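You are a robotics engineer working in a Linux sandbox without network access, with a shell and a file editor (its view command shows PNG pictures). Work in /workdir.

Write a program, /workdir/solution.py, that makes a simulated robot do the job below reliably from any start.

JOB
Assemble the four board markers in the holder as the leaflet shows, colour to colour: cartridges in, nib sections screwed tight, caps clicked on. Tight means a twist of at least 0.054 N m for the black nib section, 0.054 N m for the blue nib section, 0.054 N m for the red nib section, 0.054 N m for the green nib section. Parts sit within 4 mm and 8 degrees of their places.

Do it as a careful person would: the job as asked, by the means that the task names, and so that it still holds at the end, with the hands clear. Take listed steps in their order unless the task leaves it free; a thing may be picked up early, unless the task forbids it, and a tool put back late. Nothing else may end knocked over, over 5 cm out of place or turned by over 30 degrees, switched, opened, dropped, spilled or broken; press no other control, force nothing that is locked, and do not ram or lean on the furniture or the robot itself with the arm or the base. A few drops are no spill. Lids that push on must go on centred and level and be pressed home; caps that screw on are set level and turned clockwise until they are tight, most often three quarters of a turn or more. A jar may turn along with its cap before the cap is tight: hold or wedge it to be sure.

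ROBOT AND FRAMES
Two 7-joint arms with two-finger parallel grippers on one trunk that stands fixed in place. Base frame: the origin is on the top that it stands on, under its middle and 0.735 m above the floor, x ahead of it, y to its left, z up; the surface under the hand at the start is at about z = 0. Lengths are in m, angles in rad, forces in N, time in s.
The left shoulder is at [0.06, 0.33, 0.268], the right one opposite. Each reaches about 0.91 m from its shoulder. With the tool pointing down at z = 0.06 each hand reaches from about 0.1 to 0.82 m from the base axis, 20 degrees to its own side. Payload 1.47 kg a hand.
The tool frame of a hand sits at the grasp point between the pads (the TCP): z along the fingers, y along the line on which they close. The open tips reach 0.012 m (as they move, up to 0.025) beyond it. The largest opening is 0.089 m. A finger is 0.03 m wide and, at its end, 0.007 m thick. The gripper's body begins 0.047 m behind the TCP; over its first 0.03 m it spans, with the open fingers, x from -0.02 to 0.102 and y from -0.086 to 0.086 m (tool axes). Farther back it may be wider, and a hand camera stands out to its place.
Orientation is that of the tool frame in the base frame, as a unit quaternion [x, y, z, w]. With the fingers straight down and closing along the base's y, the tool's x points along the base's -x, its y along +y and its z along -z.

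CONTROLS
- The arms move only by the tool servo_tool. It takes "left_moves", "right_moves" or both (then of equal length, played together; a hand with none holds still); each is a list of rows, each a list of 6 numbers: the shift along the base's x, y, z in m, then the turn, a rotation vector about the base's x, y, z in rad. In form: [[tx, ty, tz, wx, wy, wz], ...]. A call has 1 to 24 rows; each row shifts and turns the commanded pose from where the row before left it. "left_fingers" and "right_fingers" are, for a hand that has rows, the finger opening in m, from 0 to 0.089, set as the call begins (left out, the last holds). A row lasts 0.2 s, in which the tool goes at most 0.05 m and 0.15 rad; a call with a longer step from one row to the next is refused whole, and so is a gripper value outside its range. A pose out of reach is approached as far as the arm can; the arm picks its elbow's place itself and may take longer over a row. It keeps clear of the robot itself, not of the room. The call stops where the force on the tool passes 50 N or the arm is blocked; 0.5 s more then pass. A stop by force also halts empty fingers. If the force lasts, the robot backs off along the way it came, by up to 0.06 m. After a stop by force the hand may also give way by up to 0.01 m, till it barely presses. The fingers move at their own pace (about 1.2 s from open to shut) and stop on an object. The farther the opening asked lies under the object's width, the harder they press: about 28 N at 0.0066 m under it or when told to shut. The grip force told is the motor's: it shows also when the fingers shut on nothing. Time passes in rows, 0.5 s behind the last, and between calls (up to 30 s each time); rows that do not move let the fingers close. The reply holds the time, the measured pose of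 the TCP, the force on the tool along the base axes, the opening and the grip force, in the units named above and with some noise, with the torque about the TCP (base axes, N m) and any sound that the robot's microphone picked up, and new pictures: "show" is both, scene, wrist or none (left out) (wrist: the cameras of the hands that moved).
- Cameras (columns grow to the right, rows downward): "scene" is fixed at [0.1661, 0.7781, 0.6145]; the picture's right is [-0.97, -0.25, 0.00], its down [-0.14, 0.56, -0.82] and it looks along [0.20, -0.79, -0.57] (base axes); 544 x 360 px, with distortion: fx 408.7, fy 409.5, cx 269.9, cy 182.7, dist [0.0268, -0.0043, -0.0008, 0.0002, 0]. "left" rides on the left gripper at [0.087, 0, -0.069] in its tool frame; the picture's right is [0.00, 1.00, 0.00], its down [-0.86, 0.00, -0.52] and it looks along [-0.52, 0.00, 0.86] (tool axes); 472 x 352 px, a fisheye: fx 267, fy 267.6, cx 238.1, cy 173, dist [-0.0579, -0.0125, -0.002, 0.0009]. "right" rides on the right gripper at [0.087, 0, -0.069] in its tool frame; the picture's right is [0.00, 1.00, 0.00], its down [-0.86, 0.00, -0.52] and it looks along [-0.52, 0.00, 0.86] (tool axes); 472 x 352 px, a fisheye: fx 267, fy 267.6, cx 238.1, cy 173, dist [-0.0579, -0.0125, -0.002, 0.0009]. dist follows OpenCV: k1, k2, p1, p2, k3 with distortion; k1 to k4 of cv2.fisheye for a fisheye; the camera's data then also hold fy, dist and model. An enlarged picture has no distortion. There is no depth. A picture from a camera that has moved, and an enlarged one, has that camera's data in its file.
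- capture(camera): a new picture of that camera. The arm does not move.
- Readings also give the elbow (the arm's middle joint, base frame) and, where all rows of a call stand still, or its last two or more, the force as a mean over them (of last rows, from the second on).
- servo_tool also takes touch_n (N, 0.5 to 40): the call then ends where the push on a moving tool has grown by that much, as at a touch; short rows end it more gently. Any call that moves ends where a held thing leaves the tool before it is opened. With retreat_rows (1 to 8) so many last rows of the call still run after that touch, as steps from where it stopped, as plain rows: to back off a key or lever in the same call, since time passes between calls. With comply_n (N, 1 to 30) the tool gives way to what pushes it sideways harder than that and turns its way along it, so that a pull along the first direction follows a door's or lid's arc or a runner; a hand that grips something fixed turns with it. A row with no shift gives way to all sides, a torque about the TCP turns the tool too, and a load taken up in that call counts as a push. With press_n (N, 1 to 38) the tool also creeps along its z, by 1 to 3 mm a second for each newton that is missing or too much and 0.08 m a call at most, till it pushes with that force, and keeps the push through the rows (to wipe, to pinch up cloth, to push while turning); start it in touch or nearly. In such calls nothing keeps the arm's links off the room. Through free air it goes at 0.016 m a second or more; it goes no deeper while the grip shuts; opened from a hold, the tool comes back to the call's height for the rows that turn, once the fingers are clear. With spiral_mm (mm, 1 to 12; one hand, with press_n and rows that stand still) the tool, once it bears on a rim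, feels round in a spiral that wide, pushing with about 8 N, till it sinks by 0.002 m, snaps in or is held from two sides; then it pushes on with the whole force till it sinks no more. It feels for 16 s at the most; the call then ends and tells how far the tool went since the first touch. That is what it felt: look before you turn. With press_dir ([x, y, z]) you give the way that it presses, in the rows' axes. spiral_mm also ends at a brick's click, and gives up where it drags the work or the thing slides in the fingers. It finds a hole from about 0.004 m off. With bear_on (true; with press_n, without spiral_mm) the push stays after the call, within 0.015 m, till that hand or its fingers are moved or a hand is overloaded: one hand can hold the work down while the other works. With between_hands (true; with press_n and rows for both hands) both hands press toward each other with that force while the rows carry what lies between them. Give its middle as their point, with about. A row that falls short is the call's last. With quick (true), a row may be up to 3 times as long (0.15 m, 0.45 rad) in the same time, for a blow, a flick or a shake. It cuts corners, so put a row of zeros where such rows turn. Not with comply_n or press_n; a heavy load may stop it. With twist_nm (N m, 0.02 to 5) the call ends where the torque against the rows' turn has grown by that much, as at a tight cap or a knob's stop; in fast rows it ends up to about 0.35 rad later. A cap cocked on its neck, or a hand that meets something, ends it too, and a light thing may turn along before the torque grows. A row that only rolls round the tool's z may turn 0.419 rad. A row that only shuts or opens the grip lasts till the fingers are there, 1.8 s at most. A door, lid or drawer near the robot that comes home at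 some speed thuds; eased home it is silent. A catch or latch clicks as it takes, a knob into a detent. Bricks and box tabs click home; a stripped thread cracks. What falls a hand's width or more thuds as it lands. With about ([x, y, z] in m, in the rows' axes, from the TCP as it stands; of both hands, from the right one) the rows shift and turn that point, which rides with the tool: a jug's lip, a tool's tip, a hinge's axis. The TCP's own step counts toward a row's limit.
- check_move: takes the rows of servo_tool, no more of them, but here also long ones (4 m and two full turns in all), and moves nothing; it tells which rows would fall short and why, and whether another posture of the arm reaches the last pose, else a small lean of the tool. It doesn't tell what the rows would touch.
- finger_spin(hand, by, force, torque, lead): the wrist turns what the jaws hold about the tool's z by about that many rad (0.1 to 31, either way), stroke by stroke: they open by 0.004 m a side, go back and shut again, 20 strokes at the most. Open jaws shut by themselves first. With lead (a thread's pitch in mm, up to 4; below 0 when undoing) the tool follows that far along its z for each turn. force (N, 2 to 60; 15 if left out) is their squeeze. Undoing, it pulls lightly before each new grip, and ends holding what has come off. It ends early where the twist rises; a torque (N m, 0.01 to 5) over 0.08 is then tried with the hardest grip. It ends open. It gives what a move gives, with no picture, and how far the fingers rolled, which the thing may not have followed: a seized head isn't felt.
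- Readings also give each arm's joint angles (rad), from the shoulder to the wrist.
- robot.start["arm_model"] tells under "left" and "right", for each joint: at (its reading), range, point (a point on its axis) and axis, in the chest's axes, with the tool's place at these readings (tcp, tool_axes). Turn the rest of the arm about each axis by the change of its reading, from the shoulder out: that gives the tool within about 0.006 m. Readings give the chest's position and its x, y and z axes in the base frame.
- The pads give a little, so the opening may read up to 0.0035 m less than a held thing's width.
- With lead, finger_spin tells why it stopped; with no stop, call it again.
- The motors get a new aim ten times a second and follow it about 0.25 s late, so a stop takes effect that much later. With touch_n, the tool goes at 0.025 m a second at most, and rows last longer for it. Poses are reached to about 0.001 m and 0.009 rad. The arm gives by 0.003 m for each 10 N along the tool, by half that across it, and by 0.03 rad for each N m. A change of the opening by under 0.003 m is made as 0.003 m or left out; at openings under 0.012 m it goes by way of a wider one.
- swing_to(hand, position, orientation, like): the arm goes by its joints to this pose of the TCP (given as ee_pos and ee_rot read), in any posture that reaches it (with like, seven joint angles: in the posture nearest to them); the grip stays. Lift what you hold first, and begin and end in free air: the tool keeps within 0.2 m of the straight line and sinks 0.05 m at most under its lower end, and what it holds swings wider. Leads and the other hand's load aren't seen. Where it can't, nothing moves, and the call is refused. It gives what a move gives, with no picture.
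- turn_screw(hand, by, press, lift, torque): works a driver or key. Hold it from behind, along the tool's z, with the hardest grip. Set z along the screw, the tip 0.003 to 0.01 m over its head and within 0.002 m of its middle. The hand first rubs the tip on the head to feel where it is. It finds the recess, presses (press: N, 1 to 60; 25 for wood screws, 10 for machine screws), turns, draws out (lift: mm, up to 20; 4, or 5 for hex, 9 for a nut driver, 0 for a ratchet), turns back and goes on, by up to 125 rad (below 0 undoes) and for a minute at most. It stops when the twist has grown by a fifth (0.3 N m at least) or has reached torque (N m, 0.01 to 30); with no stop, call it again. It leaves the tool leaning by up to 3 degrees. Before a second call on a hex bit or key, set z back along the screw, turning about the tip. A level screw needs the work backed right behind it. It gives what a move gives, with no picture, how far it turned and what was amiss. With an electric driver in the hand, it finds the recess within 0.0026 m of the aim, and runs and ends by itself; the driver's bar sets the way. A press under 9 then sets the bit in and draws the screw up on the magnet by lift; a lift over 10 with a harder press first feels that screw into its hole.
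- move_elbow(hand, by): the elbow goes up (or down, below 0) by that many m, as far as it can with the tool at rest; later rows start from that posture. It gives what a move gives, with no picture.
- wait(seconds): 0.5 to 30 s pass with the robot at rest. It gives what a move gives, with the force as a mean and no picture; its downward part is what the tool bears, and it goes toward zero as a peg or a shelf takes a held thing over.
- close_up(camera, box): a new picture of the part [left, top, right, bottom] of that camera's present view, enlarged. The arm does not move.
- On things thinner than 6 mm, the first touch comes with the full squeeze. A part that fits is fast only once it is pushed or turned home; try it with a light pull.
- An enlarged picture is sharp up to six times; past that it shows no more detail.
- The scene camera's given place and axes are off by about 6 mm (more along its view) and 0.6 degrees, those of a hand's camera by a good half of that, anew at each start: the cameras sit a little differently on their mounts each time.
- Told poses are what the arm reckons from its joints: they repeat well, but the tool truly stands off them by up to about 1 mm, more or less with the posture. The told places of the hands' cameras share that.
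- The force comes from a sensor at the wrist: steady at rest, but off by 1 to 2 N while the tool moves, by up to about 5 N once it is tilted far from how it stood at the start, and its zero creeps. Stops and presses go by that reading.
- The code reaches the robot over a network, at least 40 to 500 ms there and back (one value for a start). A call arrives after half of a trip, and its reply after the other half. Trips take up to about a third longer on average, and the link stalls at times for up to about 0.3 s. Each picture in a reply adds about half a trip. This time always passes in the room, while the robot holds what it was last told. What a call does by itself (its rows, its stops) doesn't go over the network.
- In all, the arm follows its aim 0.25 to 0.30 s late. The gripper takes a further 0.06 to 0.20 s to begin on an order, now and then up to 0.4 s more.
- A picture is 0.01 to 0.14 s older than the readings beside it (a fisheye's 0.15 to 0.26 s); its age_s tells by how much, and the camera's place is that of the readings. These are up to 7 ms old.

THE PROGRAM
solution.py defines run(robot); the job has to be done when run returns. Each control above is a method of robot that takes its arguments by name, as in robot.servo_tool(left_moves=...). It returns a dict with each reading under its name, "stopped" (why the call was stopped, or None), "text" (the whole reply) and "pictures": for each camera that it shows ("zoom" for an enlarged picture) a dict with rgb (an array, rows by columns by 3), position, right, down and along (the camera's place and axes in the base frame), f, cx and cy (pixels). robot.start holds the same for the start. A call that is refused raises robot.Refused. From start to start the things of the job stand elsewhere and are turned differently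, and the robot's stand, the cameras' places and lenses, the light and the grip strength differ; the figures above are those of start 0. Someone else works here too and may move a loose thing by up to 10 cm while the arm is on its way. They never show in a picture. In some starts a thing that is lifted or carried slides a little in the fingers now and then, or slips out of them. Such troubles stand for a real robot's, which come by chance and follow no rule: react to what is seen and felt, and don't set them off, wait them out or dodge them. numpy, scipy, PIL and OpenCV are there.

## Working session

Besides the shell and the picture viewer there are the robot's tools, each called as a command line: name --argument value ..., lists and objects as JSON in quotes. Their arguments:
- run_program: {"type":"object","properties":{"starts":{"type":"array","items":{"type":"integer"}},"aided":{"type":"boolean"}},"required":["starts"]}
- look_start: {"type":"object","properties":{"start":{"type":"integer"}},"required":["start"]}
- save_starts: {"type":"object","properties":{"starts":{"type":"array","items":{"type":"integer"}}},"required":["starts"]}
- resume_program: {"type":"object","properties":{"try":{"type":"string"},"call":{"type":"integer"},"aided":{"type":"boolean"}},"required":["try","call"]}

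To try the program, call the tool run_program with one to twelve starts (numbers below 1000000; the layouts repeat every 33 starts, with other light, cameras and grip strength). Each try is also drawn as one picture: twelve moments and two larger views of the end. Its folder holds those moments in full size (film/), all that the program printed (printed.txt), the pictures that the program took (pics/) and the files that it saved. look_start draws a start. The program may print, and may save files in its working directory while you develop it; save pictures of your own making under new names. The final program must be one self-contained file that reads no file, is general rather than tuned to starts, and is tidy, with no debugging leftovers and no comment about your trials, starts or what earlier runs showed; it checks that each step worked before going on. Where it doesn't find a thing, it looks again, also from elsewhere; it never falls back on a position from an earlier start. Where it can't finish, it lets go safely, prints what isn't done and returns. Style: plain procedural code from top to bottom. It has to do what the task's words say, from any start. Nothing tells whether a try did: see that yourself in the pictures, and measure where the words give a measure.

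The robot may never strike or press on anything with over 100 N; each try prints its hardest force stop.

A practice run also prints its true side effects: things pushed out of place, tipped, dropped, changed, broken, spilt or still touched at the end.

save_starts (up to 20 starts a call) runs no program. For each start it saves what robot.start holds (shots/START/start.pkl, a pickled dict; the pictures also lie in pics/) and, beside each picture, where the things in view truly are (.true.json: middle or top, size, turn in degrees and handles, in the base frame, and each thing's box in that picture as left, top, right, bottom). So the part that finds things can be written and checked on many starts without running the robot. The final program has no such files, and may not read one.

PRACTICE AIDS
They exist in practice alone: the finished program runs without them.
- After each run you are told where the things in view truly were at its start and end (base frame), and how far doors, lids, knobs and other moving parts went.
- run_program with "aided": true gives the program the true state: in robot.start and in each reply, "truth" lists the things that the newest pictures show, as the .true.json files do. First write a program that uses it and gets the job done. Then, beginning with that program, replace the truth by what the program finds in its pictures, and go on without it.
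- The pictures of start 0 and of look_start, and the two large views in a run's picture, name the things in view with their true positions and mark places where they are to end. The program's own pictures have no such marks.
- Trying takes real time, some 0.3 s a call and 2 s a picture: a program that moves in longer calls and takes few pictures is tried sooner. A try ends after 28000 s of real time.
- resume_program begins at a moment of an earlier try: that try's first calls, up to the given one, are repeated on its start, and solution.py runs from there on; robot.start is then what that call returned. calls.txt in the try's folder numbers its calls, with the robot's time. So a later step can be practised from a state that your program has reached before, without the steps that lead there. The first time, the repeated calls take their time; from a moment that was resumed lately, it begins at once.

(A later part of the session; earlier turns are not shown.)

run_program --starts '[112,113,114,115,116,117,118,119,120,121]'

```text
start 112: the program ran to its end; ended at 2872 s after 1819 calls; force stops 0; side effects: none; picture: runs/052_start112/film.png
truly, at the start (base frame, m): marker holder middle [0.308, -0.117, 0.024], turned 176.0 degrees; black barrel middle [0.487, 0.215, 0.055], turned -90.0 degrees; black ink cartridge middle [0.487, 0.015, 0.06], turned -90.0 degrees; blue barrel middle [0.487, 0.315, 0.055], turned -90.0 degrees; blue ink cartridge middle [0.487, -0.085, 0.06], turned -90.0 degrees; red barrel middle [0.487, 0.165, 0.055], turned -90.0 degrees; red ink cartridge middle [0.487, 0.065, 0.06], turned -90.0 degrees; green barrel middle [0.487, 0.265, 0.055], turned -90.0 degrees; green ink cartridge middle [0.487, -0.035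, 0.06], turned -90.0 degrees; black nib section middle [0.456, 0.151, 0.017], turned 9.0 degrees; black marker cap middle [0.45, -0.156, 0.011], turned -90.0 degrees; blue nib section middle [0.161, 0.057, 0.009], turned 111.0 degrees; blue marker cap middle [0.304, 0.368, 0.019], turned -44.0 degrees; red nib section middle [0.339, 0.013, 0.017], turned -106.0 degrees; red marker cap middle [0.19, 0.27, 0.016], turned -152.0 degrees; green nib section middle [0.37, 0.354, 0.017], turned -51.0 degrees
truly, at the end (base frame, m): marker holder middle [0.309, -0.118, 0.024], turned 176.0 degrees; black barrel middle [0.384, -0.123, 0.061], turned -2.0 degrees; black ink cartridge middle [0.384, -0.124, 0.07], turned 56.0 degrees; blue barrel middle [0.334, -0.12, 0.061], turned 24.0 degrees; blue ink cartridge middle [0.334, -0.121, 0.07], turned 54.0 degrees; red barrel middle [0.284, -0.116, 0.061], turned 44.0 degrees; red ink cartridge middle [0.285, -0.117, 0.07], turned 74.0 degrees; green barrel middle [0.234, -0.112, 0.061], turned -7.0 degrees; green ink cartridge middle [0.235, -0.113, 0.07], turned 79.0 degrees; black nib section middle [0.384, -0.123, 0.122], turned -93.0 degrees; black marker cap middle [0.384, -0.123, 0.136], turned 17.0 degrees; blue nib section middle [0.334, -0.12, 0.122], turned -131.0 degrees; blue marker cap middle [0.334, -0.12, 0.136], turned 105.0 degrees; red nib section middle [0.284, -0.116, 0.122], turned -77.0 degrees; red marker cap middle [0.284, -0.116, 0.136], turned -18.0 degrees; green nib section middle [0.234, -0.112, 0.122], turned -111.0 degrees
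All four markers are assembled.

start 113: the program ran to its end; ended at 2687 s after 1641 calls; force stops 0; side effects: none; picture: runs/052_start113/film.png
truly, at the start (base frame, m): marker holder middle [0.216, -0.085, 0.024], turned 15.0 degrees; black barrel middle [0.487, 0.215, 0.055], turned -90.0 degrees; black ink cartridge middle [0.487, 0.015, 0.06], turned -90.0 degrees; blue barrel middle [0.487, 0.315, 0.055], turned -90.0 degrees; blue ink cartridge middle [0.487, -0.085, 0.06], turned -90.0 degrees; red barrel middle [0.487, 0.165, 0.055], turned -90.0 degrees; red ink cartridge middle [0.487, 0.065, 0.06], turned -90.0 degrees; green barrel middle [0.487, 0.265, 0.055], turned -90.0 degrees; green ink cartridge middle [0.487, -0.035, 0.06], turned -90.0 degrees; black nib section middle [0.297, 0.218, 0.017], turned 69.0 degrees; black marker cap middle [0.162, 0.048, 0.011], turned -162.0 degrees; blue nib section middle [0.332, 0.257, 0.017], turned 60.0 degrees; blue marker cap middle [0.489, 0.123, 0.019], turned -99.0 degrees; red nib section middle [0.417, 0.281, 0.017], turned 14.0 degrees; red marker cap middle [0.165, 0.245, 0.011], turned 180.0 degrees; green nib section middle [0.223, 0.12, 0.017], turned 145.0 degrees
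truly, at the end (base frame, m): marker holder middle [0.218, -0.085, 0.024], turned 17.0 degrees; black barrel middle [0.145, -0.107, 0.06], turned -123.0 degrees; black ink cartridge middle [0.146, -0.107, 0.069], turned -93.0 degrees; blue barrel middle [0.193, -0.093, 0.061], turned -86.0 degrees; blue ink cartridge middle [0.193, -0.093, 0.069], turned -106.0 degrees; red barrel middle [0.241, -0.078, 0.061], turned -88.0 degrees; red ink cartridge middle [0.242, -0.078, 0.07], turned -90.0 degrees; green barrel middle [0.289, -0.063, 0.061], turned -113.0 degrees; green ink cartridge middle [0.29, -0.064, 0.07], turned -113.0 degrees; black nib section middle [0.145, -0.107, 0.122], turned 176.0 degrees; black marker cap middle [0.145, -0.107, 0.136], turned 91.0 degrees; blue nib section middle [0.193, -0.093, 0.122], turned 106.0 degrees; blue marker cap middle [0.193, -0.093, 0.136], turned 114.0 degrees; red nib section middle [0.241, -0.078, 0.122], turned 108.0 degrees; red marker cap middle [0.241, -0.078, 0.136], turned 39.0 degrees; green nib section middle [0.289, -0.063, 0.122], turned 64.0 degrees
All four markers are assembled.

start 114: the program ran to its end; ended at 2633 s after 1495 calls; force stops 0; side effects: none; picture: runs/052_start114/film.png
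truly, at the start (base frame, m): marker holder middle [0.35, 0.083, 0.024], turned -92.0 degrees; black barrel middle [0.474, 0.22, 0.055], turned -92.0 degrees; black ink cartridge middle [0.468, 0.02, 0.06], turned -92.0 degrees; blue barrel middle [0.477, 0.319, 0.055], turned -92.0 degrees; blue ink cartridge middle [0.465, -0.08, 0.06], turned -92.0 degrees; red barrel middle [0.473, 0.17, 0.055], turned -92.0 degrees; red ink cartridge middle [0.47, 0.07, 0.06], turned -92.0 degrees; green barrel middle [0.476, 0.269, 0.055], turned -92.0 degrees; green ink cartridge middle [0.467, -0.03, 0.06], turned -92.0 degrees; black nib section middle [0.279, 0.323, 0.017], turned -132.0 degrees; black marker cap middle [0.306, -0.114, 0.019], turned -126.0 degrees; blue nib section middle [0.406, 0.078, 0.017], turned -59.0 degrees; blue marker cap middle [0.345, 0.264, 0.019], turned -148.0 degrees; red nib section middle [0.186, 0.055, 0.017], turned -167.0 degrees; red marker cap middle [0.194, 0.327, 0.019], turned -142.0 degrees; green nib section middle [0.165, 0.29, 0.01], turned 123.0 degrees
truly, at the end (base frame, m): marker holder middle [0.351, 0.083, 0.024], turned -92.0 degrees; black barrel middle [0.354, 0.158, 0.061], turned -99.0 degrees; black ink cartridge middle [0.353, 0.157, 0.07], turned -113.0 degrees; blue barrel middle [0.352, 0.107, 0.061], turned 41.0 degrees; blue ink cartridge middle [0.352, 0.107, 0.07], turned 55.0 degrees; red barrel middle [0.351, 0.057, 0.061], turned 14.0 degrees; red ink cartridge middle [0.351, 0.057, 0.07], turned 13.0 degrees; green barrel middle [0.349, 0.007, 0.061], turned -81.0 degrees; green ink cartridge middle [0.349, 0.008, 0.07], turned 9.0 degrees; black nib section middle [0.354, 0.158, 0.122],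 turned 82.0 degrees; black marker cap middle [0.354, 0.158, 0.136], turned 46.0 degrees; blue nib section middle [0.352, 0.107, 0.122], turned 101.0 degrees; blue marker cap middle [0.352, 0.107, 0.136], turned -13.0 degrees; red nib section middle [0.351, 0.057, 0.122], turned 4.0 degrees; red marker cap middle [0.351, 0.057, 0.136], turned -176.0 degrees; green nib section middle [0.349, 0.007, 0.122], turned -85.0 degrees
All four markers are assembled.

start 115: the program ran to its end; ended at 2271 s after 1429 calls; force stops 0; side effects: none; picture: runs/052_start115/film.png
truly, at the start (base frame, m): marker holder middle [0.41, 0.157, 0.024], turned -95.0 degrees; black barrel middle [0.487, 0.215, 0.055], turned -90.0 degrees; black ink cartridge middle [0.487, 0.015, 0.06], turned -90.0 degrees; blue barrel middle [0.487, 0.315, 0.055], turned -90.0 degrees; blue ink cartridge middle [0.487, -0.085, 0.06], turned -90.0 degrees; red barrel middle [0.487, 0.165, 0.055], turned -90.0 degrees; red ink cartridge middle [0.487, 0.065, 0.06], turned -90.0 degrees; green barrel middle [0.487, 0.265, 0.055], turned -90.0 degrees; green ink cartridge middle [0.487, -0.035, 0.06], turned -90.0 degrees; black nib section middle [0.32, 0.037, 0.017], turned 138.0 degrees; black marker cap middle [0.328, -0.123, 0.019], turned 64.0 degrees; blue nib section middle [0.312, 0.1, 0.017], turned -120.0 degrees; blue marker cap middle [0.264, -0.032, 0.019], turned 52.0 degrees; red nib section middle [0.23, 0.187, 0.017], turned -106.0 degrees; red marker cap middle [0.3, 0.257, 0.019], turned -61.0 degrees; green nib section middle [0.215, 0.242, 0.017], turned 153.0 degrees
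truly, at the end (base frame, m): marker holder middle [0.411, 0.156, 0.024], turned -95.0 degrees; black barrel middle [0.417, 0.231, 0.061], turned 74.0 degrees; black ink cartridge middle [0.417, 0.231, 0.07], turned 63.0 degrees; blue barrel middle [0.413, 0.181, 0.061], turned 12.0 degrees; blue ink cartridge middle [0.414, 0.18, 0.07], turned 102.0 degrees; red barrel middle [0.408, 0.131, 0.061], turned 22.0 degrees; red ink cartridge middle [0.408, 0.131, 0.07], turned 52.0 degrees; green barrel middle [0.404, 0.082, 0.061], turned 121.0 degrees; green ink cartridge middle [0.404, 0.081, 0.07], turned 61.0 degrees; black nib section middle [0.417, 0.231, 0.122], turned -180.0 degrees; black marker cap middle [0.417, 0.231, 0.136], turned 30.0 degrees; blue nib section middle [0.413, 0.181, 0.122], turned -2.0 degrees; blue marker cap middle [0.413, 0.181, 0.136], turned -15.0 degrees; red nib section middle [0.408, 0.131, 0.122], turned -37.0 degrees; red marker cap middle [0.408, 0.131, 0.136], turned 175.0 degrees; green nib section middle [0.404, 0.082, 0.122], turned 46.0 degrees
All four markers are assembled.

start 116: the program ran to its end; ended at 2767 s after 1559 calls; force stops 0; side effects: none; picture: runs/052_start116/film.png
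truly, at the start (base frame, m): marker holder middle [0.367, 0.075, 0.024], turned -90.0 degrees; black barrel middle [0.487, 0.215, 0.055], turned -90.0 degrees; black ink cartridge middle [0.487, 0.015, 0.06], turned -90.0 degrees; blue barrel middle [0.487, 0.315, 0.055], turned -90.0 degrees; blue ink cartridge middle [0.487, -0.085, 0.06], turned -90.0 degrees; red barrel middle [0.487, 0.165, 0.055], turned -90.0 degrees; red ink cartridge middle [0.487, 0.065, 0.06], turned -90.0 degrees; green barrel middle [0.487, 0.265, 0.055], turned -90.0 degrees; green ink cartridge middle [0.487, -0.035, 0.06], turned -90.0 degrees; black nib section middle [0.444, 0.018, 0.017], turned -85.0 degrees; black marker cap middle [0.444, -0.068, 0.019], turned 163.0 degrees; blue nib section middle [0.451, 0.243, 0.017], turned 21.0 degrees; blue marker cap middle [0.295, 0.352, 0.019], turned 165.0 degrees; red nib section middle [0.122, 0.054, 0.009], turned 119.0 degrees; red marker cap middle [0.244, 0.119, 0.019], turned -174.0 degrees; green nib section middle [0.206, 0.364, 0.017], turned 71.0 degrees
truly, at the end (base frame, m): marker holder middle [0.368, 0.074, 0.024], turned -90.0 degrees; black barrel middle [0.369, 0.149, 0.061], turned -72.0 degrees; black ink cartridge middle [0.368, 0.149, 0.07], turned -88.0 degrees; blue barrel middle [0.369, 0.099, 0.061], turned 45.0 degrees; blue ink cartridge middle [0.369, 0.098, 0.07], turned 89.0 degrees; red barrel middle [0.369, 0.049, 0.061], turned 40.0 degrees; red ink cartridge middle [0.369, 0.049, 0.07], turned 100.0 degrees; green barrel middle [0.369, -0.001, 0.061], turned -85.0 degrees; green ink cartridge middle [0.369, -0.001, 0.07], turned -85.0 degrees; black nib section middle [0.369, 0.149,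 0.122], turned 50.0 degrees; black marker cap middle [0.369, 0.149, 0.136], turned 46.0 degrees; blue nib section middle [0.369, 0.099, 0.122], turned -137.0 degrees; blue marker cap middle [0.369, 0.099, 0.136], turned -33.0 degrees; red nib section middle [0.369, 0.049, 0.122], turned 162.0 degrees; red marker cap middle [0.369, 0.049, 0.136], turned -153.0 degrees; green nib section middle [0.369, -0.001, 0.122], turned -117.0 degrees
All four markers are assembled.

start 117: the program ran to its end; ended at 2543 s after 1434 calls; force stops 0; side effects: none; picture: runs/052_start117/film.png
truly, at the start (base frame, m): marker holder middle [0.374, 0.233, 0.024], turned 53.0 degrees; black barrel middle [0.487, 0.215, 0.055], turned -90.0 degrees; black ink cartridge middle [0.487, 0.015, 0.06], turned -90.0 degrees; blue barrel middle [0.487, 0.315, 0.055], turned -90.0 degrees; blue ink cartridge middle [0.487, -0.085, 0.06], turned -90.0 degrees; red barrel middle [0.487, 0.165, 0.055], turned -90.0 degrees; red ink cartridge middle [0.487, 0.065, 0.06], turned -90.0 degrees; green barrel middle [0.487, 0.265, 0.055], turned -90.0 degrees; green ink cartridge middle [0.487, -0.035, 0.06], turned -90.0 degrees; black nib section middle [0.231, 0.331, 0.017], turned 131.0 degrees; black marker cap middle [0.356, -0.061, 0.019], turned 68.0 degrees; blue nib section middle [0.41, -0.048, 0.017], turned -37.0 degrees; blue marker cap middle [0.257, -0.132, 0.019], turned 160.0 degrees; red nib section middle [0.149, 0.2, 0.009], turned -178.0 degrees; red marker cap middle [0.176, -0.015, 0.011], turned 59.0 degrees; green nib section middle [0.281, 0.08, 0.017], turned -80.0 degrees
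truly, at the end (base frame, m): marker holder middle [0.375, 0.233, 0.024], turned 53.0 degrees; black barrel middle [0.33, 0.173, 0.061], turned 47.0 degrees; black ink cartridge middle [0.33, 0.173, 0.07], turned 77.0 degrees; blue barrel middle [0.36, 0.213, 0.061], turned 66.0 degrees; blue ink cartridge middle [0.361, 0.214, 0.07], turned 96.0 degrees; red barrel middle [0.39, 0.253, 0.061], turned 78.0 degrees; red ink cartridge middle [0.39, 0.252, 0.07], turned 106.0 degrees; green barrel middle [0.42, 0.293, 0.061], turned 56.0 degrees; green ink cartridge middle [0.42, 0.292, 0.07], turned 116.0 degrees; black nib section middle [0.33, 0.173, 0.122], turned 107.0 degrees; black marker cap middle [0.33, 0.173, 0.136], turned -102.0 degrees; blue nib section middle [0.36, 0.213, 0.122], turned 95.0 degrees; blue marker cap middle [0.36, 0.213, 0.136], turned -29.0 degrees; red nib section middle [0.39, 0.253, 0.122], turned 64.0 degrees; red marker cap middle [0.39, 0.253, 0.136], turned -45.0 degrees; green nib section middle [0.42, 0.293, 0.122], turned -109.0 degrees
All four markers are assembled.

start 118: the program ran to its end; ended at 2372 s after 1544 calls; force stops 0; side effects: none; picture: runs/052_start118/film.png
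truly, at the start (base frame, m): marker holder middle [0.346, 0.395, 0.024], turned -95.0 degrees; black barrel middle [0.487, 0.515, 0.055], turned -90.0 degrees; black ink cartridge middle [0.487, 0.315, 0.06], turned -90.0 degrees; blue barrel middle [0.487, 0.615, 0.055], turned -90.0 degrees; blue ink cartridge middle [0.487, 0.215, 0.06], turned -90.0 degrees; red barrel middle [0.487, 0.465, 0.055], turned -90.0 degrees; red ink cartridge middle [0.487, 0.365, 0.06], turned -90.0 degrees; green barrel middle [0.487, 0.565, 0.055], turned -90.0 degrees; green ink cartridge middle [0.487, 0.265, 0.06], turned -90.0 degrees; black nib section middle [0.223, 0.29, 0.017], turned -75.0 degrees; black marker cap middle [0.346, 0.252, 0.019], turned 159.0 degrees; blue nib section middle [0.208, 0.437, 0.017], turned -96.0 degrees; blue marker cap middle [0.495, 0.174, 0.019], turned -87.0 degrees; red nib section middle [0.401, 0.618, 0.017], turned 145.0 degrees; red marker cap middle [0.424, 0.265, 0.019], turned 119.0 degrees; green nib section middle [0.088, 0.536, 0.009], turned 158.0 degrees
truly, at the end (base frame, m): marker holder middle [0.347, 0.396, 0.024], turned -95.0 degrees; black barrel middle [0.353, 0.47, 0.061], turned 84.0 degrees; black ink cartridge middle [0.354, 0.47, 0.07], turned 88.0 degrees; blue barrel middle [0.349, 0.421, 0.061], turned 76.0 degrees; blue ink cartridge middle [0.35, 0.421, 0.07], turned 128.0 degrees; red barrel middle [0.345, 0.371, 0.061], turned 82.0 degrees; red ink cartridge middle [0.345, 0.371, 0.07], turned 80.0 degrees; green barrel middle [0.341, 0.321, 0.061], turned 113.0 degrees; green ink cartridge middle [0.341, 0.321, 0.07], turned 84.0 degrees; black nib section middle [0.353, 0.47, 0.122], turned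 -72.0 degrees; black marker cap middle [0.353, 0.47, 0.136], turned 151.0 degrees; blue nib section middle [0.349, 0.421, 0.122], turned 138.0 degrees; blue marker cap middle [0.349, 0.421, 0.136], turned 9.0 degrees; red nib section middle [0.345, 0.371, 0.122], turned 113.0 degrees; red marker cap middle [0.345, 0.371, 0.136], turned 11.0 degrees; green nib section middle [0.341, 0.321, 0.122], turned 170.0 degrees
All four markers are assembled.

start 119: the program ran to its end; ended at 2508 s after 1542 calls; force stops 0; side effects: none; picture: runs/052_start119/film.png
truly, at the start (base frame, m): marker holder middle [0.367, 0.075, 0.024], turned -90.0 degrees; black barrel middle [0.487, 0.215, 0.055], turned -90.0 degrees; black ink cartridge middle [0.487, 0.015, 0.06], turned -90.0 degrees; blue barrel middle [0.487, 0.315, 0.055], turned -90.0 degrees; blue ink cartridge middle [0.487, -0.085, 0.06], turned -90.0 degrees; red barrel middle [0.487, 0.165, 0.055], turned -90.0 degrees; red ink cartridge middle [0.487, 0.065, 0.06], turned -90.0 degrees; green barrel middle [0.487, 0.265, 0.055], turned -90.0 degrees; green ink cartridge middle [0.487, -0.035, 0.06], turned -90.0 degrees; black nib section middle [0.438, 0.147, 0.017], turned -53.0 degrees; black marker cap middle [0.36, -0.112, 0.019], turned 120.0 degrees; blue nib section middle [0.29, -0.046, 0.017], turned -133.0 degrees; blue marker cap middle [0.206, -0.07, 0.019], turned 158.0 degrees; red nib section middle [0.231, 0.145, 0.017], turned 162.0 degrees; red marker cap middle [0.174, 0.265, 0.011], turned -117.0 degrees; green nib section middle [0.409, 0.237, 0.017], turned -145.0 degrees
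truly, at the end (base frame, m): marker holder middle [0.368, 0.074, 0.024], turned -90.0 degrees; black barrel middle [0.368, 0.149, 0.061], turned 66.0 degrees; black ink cartridge middle [0.368, 0.149, 0.07], turned 66.0 degrees; blue barrel middle [0.369, 0.099, 0.061], turned -14.0 degrees; blue ink cartridge middle [0.369, 0.099, 0.07], turned -59.0 degrees; red barrel middle [0.368, 0.049, 0.061], turned -12.0 degrees; red ink cartridge middle [0.369, 0.048, 0.07], turned 47.0 degrees; green barrel middle [0.368, -0.001, 0.061], turned -89.0 degrees; green ink cartridge middle [0.368, -0.001, 0.07], turned -31.0 degrees; black nib section middle [0.368, 0.149, 0.122], turned -144.0 degrees; black marker cap middle [0.368, 0.149, 0.136], turned 29.0 degrees; blue nib section middle [0.369, 0.099, 0.122], turned -133.0 degrees; blue marker cap middle [0.369, 0.099, 0.136], turned -154.0 degrees; red nib section middle [0.368, 0.049, 0.122], turned 7.0 degrees; red marker cap middle [0.368, 0.049, 0.136], turned 118.0 degrees; green nib section middle [0.368, -0.001, 0.122], turned -127.0 degrees
All four markers are assembled.

start 120: the program ran to its end; ended at 3136 s after 1656 calls; force stops 0; side effects: none; picture: runs/052_start120/film.png
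truly, at the start (base frame, m): marker holder middle [0.342, 0.077, 0.024], turned -89.0 degrees; black barrel middle [0.46, 0.218, 0.055], turned -89.0 degrees; black ink cartridge middle [0.463, 0.018, 0.06], turned -89.0 degrees; blue barrel middle [0.459, 0.318, 0.055], turned -89.0 degrees; blue ink cartridge middle [0.464, -0.082, 0.06], turned -89.0 degrees; red barrel middle [0.461, 0.168, 0.055], turned -89.0 degrees; red ink cartridge middle [0.462, 0.068, 0.06], turned -89.0 degrees; green barrel middle [0.459, 0.268, 0.055], turned -89.0 degrees; green ink cartridge middle [0.464, -0.032, 0.06], turned -89.0 degrees; black nib section middle [0.249, -0.032, 0.017], turned -113.0 degrees; black marker cap middle [0.431, 0.018, 0.019], turned 0.0 degrees; blue nib section middle [0.176, 0.36, 0.017], turned 64.0 degrees; blue marker cap middle [0.177, 0.054, 0.019], turned -42.0 degrees; red nib section middle [0.231, 0.356, 0.017], turned 169.0 degrees; red marker cap middle [0.38, 0.253, 0.019], turned 51.0 degrees; green nib section middle [0.264, 0.21, 0.017], turned 148.0 degrees
truly, at the end (base frame, m): marker holder middle [0.343, 0.077, 0.024], turned -89.0 degrees; black barrel middle [0.342, 0.152, 0.061], turned 91.0 degrees; black ink cartridge middle [0.342, 0.151, 0.07], turned 61.0 degrees; blue barrel middle [0.343, 0.102, 0.061], turned -112.0 degrees; blue ink cartridge middle [0.343, 0.102, 0.07], turned -102.0 degrees; red barrel middle [0.344, 0.052, 0.061], turned 96.0 degrees; red ink cartridge middle [0.343, 0.051, 0.07], turned -62.0 degrees; green barrel middle [0.344, 0.001, 0.061], turned -129.0 degrees; green ink cartridge middle [0.344, 0.001, 0.07], turned -127.0 degrees; black nib section middle [0.342, 0.152, 0.122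], turned -132.0 degrees; black marker cap middle [0.342, 0.152, 0.136], turned -58.0 degrees; blue nib section middle [0.343, 0.102, 0.122], turned 53.0 degrees; blue marker cap middle [0.343, 0.102, 0.136], turned 30.0 degrees; red nib section middle [0.344, 0.052, 0.122], turned 159.0 degrees; red marker cap middle [0.344, 0.052, 0.136], turned -173.0 degrees; green nib section middle [0.344, 0.001, 0.122], turned -144.0 degrees
All four markers are assembled.

start 121: the program ran to its end; ended at 2245 s after 1472 calls; force stops 0; side effects: none; picture: runs/052_start121/film.png
truly, at the start (base frame, m): marker holder middle [0.367, 0.075, 0.024], turned -90.0 degrees; black barrel middle [0.487, 0.215, 0.055], turned -90.0 degrees; black ink cartridge middle [0.487, 0.015, 0.06], turned -90.0 degrees; blue barrel middle [0.487, 0.315, 0.055], turned -90.0 degrees; blue ink cartridge middle [0.487, -0.085, 0.06], turned -90.0 degrees; red barrel middle [0.487, 0.165, 0.055], turned -90.0 degrees; red ink cartridge middle [0.487, 0.065, 0.06], turned -90.0 degrees; green barrel middle [0.487, 0.265, 0.055], turned -90.0 degrees; green ink cartridge middle [0.487, -0.035, 0.06], turned -90.0 degrees; black nib section middle [0.264, 0.059, 0.017], turned 72.0 degrees; black marker cap middle [0.164, -0.021, 0.011], turned -124.0 degrees; blue nib section middle [0.508, 0.36, 0.017], turned 73.0 degrees; blue marker cap middle [0.332, 0.263, 0.019], turned -162.0 degrees; red nib section middle [0.17, 0.159, 0.009], turned -161.0 degrees; red marker cap middle [0.279, -0.113, 0.019], turned 42.0 degrees; green nib section middle [0.444, 0.138, 0.017], turned 17.0 degrees
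truly, at the end (base frame, m): marker holder middle [0.368, 0.074, 0.024], turned -90.0 degrees; black barrel middle [0.369, 0.149, 0.061], turned -79.0 degrees; black ink cartridge middle [0.368, 0.149, 0.07], turned -49.0 degrees; blue barrel middle [0.368, 0.099, 0.061], turned 0.0 degrees; blue ink cartridge middle [0.369, 0.099, 0.07], turned -48.0 degrees; red barrel middle [0.368, 0.049, 0.061], turned -149.0 degrees; red ink cartridge middle [0.368, 0.049, 0.07], turned -29.0 degrees; green barrel middle [0.368, -0.001, 0.061], turned -97.0 degrees; green ink cartridge middle [0.368, -0.001, 0.07], turned -36.0 degrees; black nib section middle [0.369, 0.149, 0.122], turned 57.0 degrees; black marker cap middle [0.369, 0.149, 0.136], turned 59.0 degrees; blue nib section middle [0.368, 0.099, 0.122], turned 71.0 degrees; blue marker cap middle [0.368, 0.099, 0.136], turned -177.0 degrees; red nib section middle [0.368, 0.049, 0.122], turned 106.0 degrees; red marker cap middle [0.368, 0.049, 0.136], turned 148.0 degrees; green nib section middle [0.368, -0.001, 0.122], turned -111.0 degrees
All four markers are assembled.
```

```bash
cd /workdir; ls runs/052_start112 runs/052_start112/film; python3 - <<'P'
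import cv2,glob
for f in sorted(glob.glob('runs/052_start112/film/*')): 
    im=cv2.imread(f); print(f, None if im is None else im.shape)
P
```

```text
runs/052_start112:
calls.txt
film
film.png
pics
printed.txt
solution.py

runs/052_start112/film:
00_0s.png
01_71s.png
02_122s.png
03_271s.png
04_536s.png
05_734s.png
06_1007s.png
07_1242s.png
08_1699s.png
09_2314s.png
10_2580s.png
11_2872s.png
runs/052_start112/film/00_0s.png (400, 640, 3)
runs/052_start112/film/01_71s.png (400, 640, 3)
runs/052_start112/film/02_122s.png (400, 640, 3)
runs/052_start112/film/03_271s.png (400, 640, 3)
runs/052_start112/film/04_536s.png (400, 640, 3)
runs/052_start112/film/05_734s.png (400, 640, 3)
runs/052_start112/film/06_1007s.png (400, 640, 3)
runs/052_start112/film/07_1242s.png (400, 640, 3)
runs/052_start112/film/08_1699s.png (400, 640, 3)
runs/052_start112/film/09_2314s.png (400, 640, 3)
runs/052_start112/film/10_2580s.png (400, 640, 3)
runs/052_start112/film/11_2872s.png (400, 640, 3)
```

View /workdir/runs/052_start112/film.png

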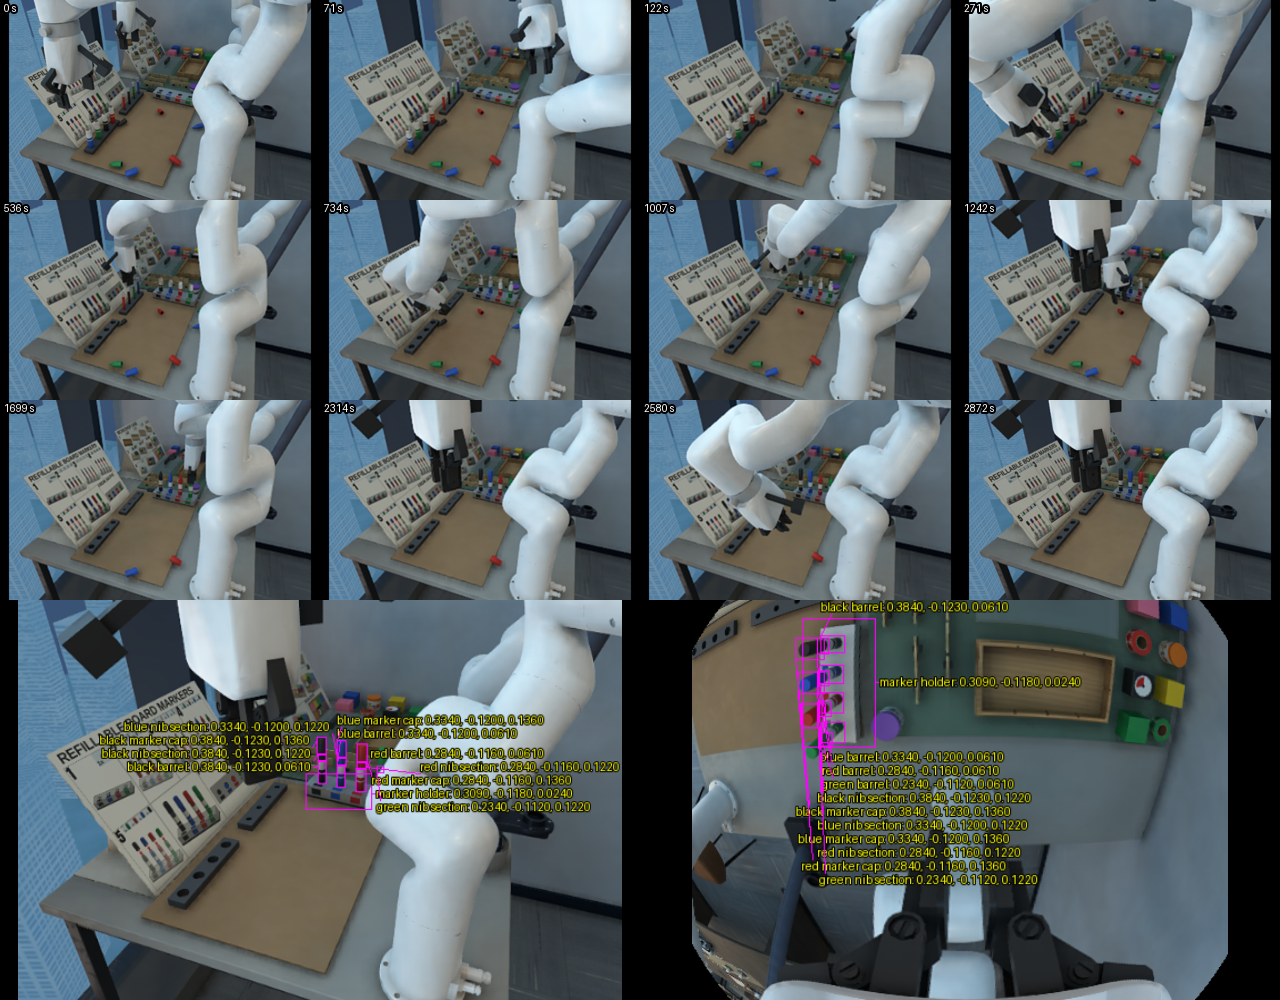

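```bash
cd /workdir; tail -32 runs/052_start112/calls.txt | cut -c1-200; cat > dev/ends.py <<'P'
import cv2,glob,sys,os,numpy as np
T=[]
for d in sys.argv[1:]:
    z=sorted(glob.glob(d+'/pics/*_zoom.png'),key=lambda f:int(os.path.basename(f).split('_')[0]))
    a=cv2.resize(cv2.imread(z[-1]),(260,260),interpolation=cv2.INTER_AREA); a=((a/255.)**.75*255).astype('uint8')
    cv2.putText(a,d.split('start')[1],(4,18),0,.6,(255,0,255),2); T.append(a)
T+=[T[0]*0]*(-len(T)%5)
cv2.imwrite('tmp/m.png',np.vstack([np.hstack(T[i:i+5]) for i in range(0,len(T),5)]))
P
python3 dev/ends.py runs/052_start*
```

```text
1775 2834.0 s close_up
1776 2835.8 s servo_tool
1777 2836.6 s servo_tool
1778 2837.8 s wait
1779 2837.8 s close_up
1780 2839.2 s servo_tool
1781 2840.2 s servo_tool
1782 2842.3 s servo_tool
1783 2843.7 s servo_tool
1784 2845.1 s servo_tool
1785 2846.5 s servo_tool
1786 2847.9 s servo_tool
1787 2849.4 s servo_tool
1788 2850.8 s servo_tool
1789 2851.6 s servo_tool
1790 2853.0 s servo_tool
1791 2854.4 s servo_tool
1792 2856.2 s servo_tool
1793 2857.0 s servo_tool
1794 2857.8 s servo_tool
1795 2858.6 s servo_tool
1796 2859.8 s wait
1797 2859.8 s close_up
1798 2861.7 s servo_tool
1799 2862.5 s servo_tool
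1800 2863.7 s wait
1801 2863.7 s close_up
1802 2864.6 s servo_tool
1803 2865.4 s servo_tool
1804 2868.1 s swing_to
1805 2870.8 s swing_to
1806 2871.6 s servo_tool
```

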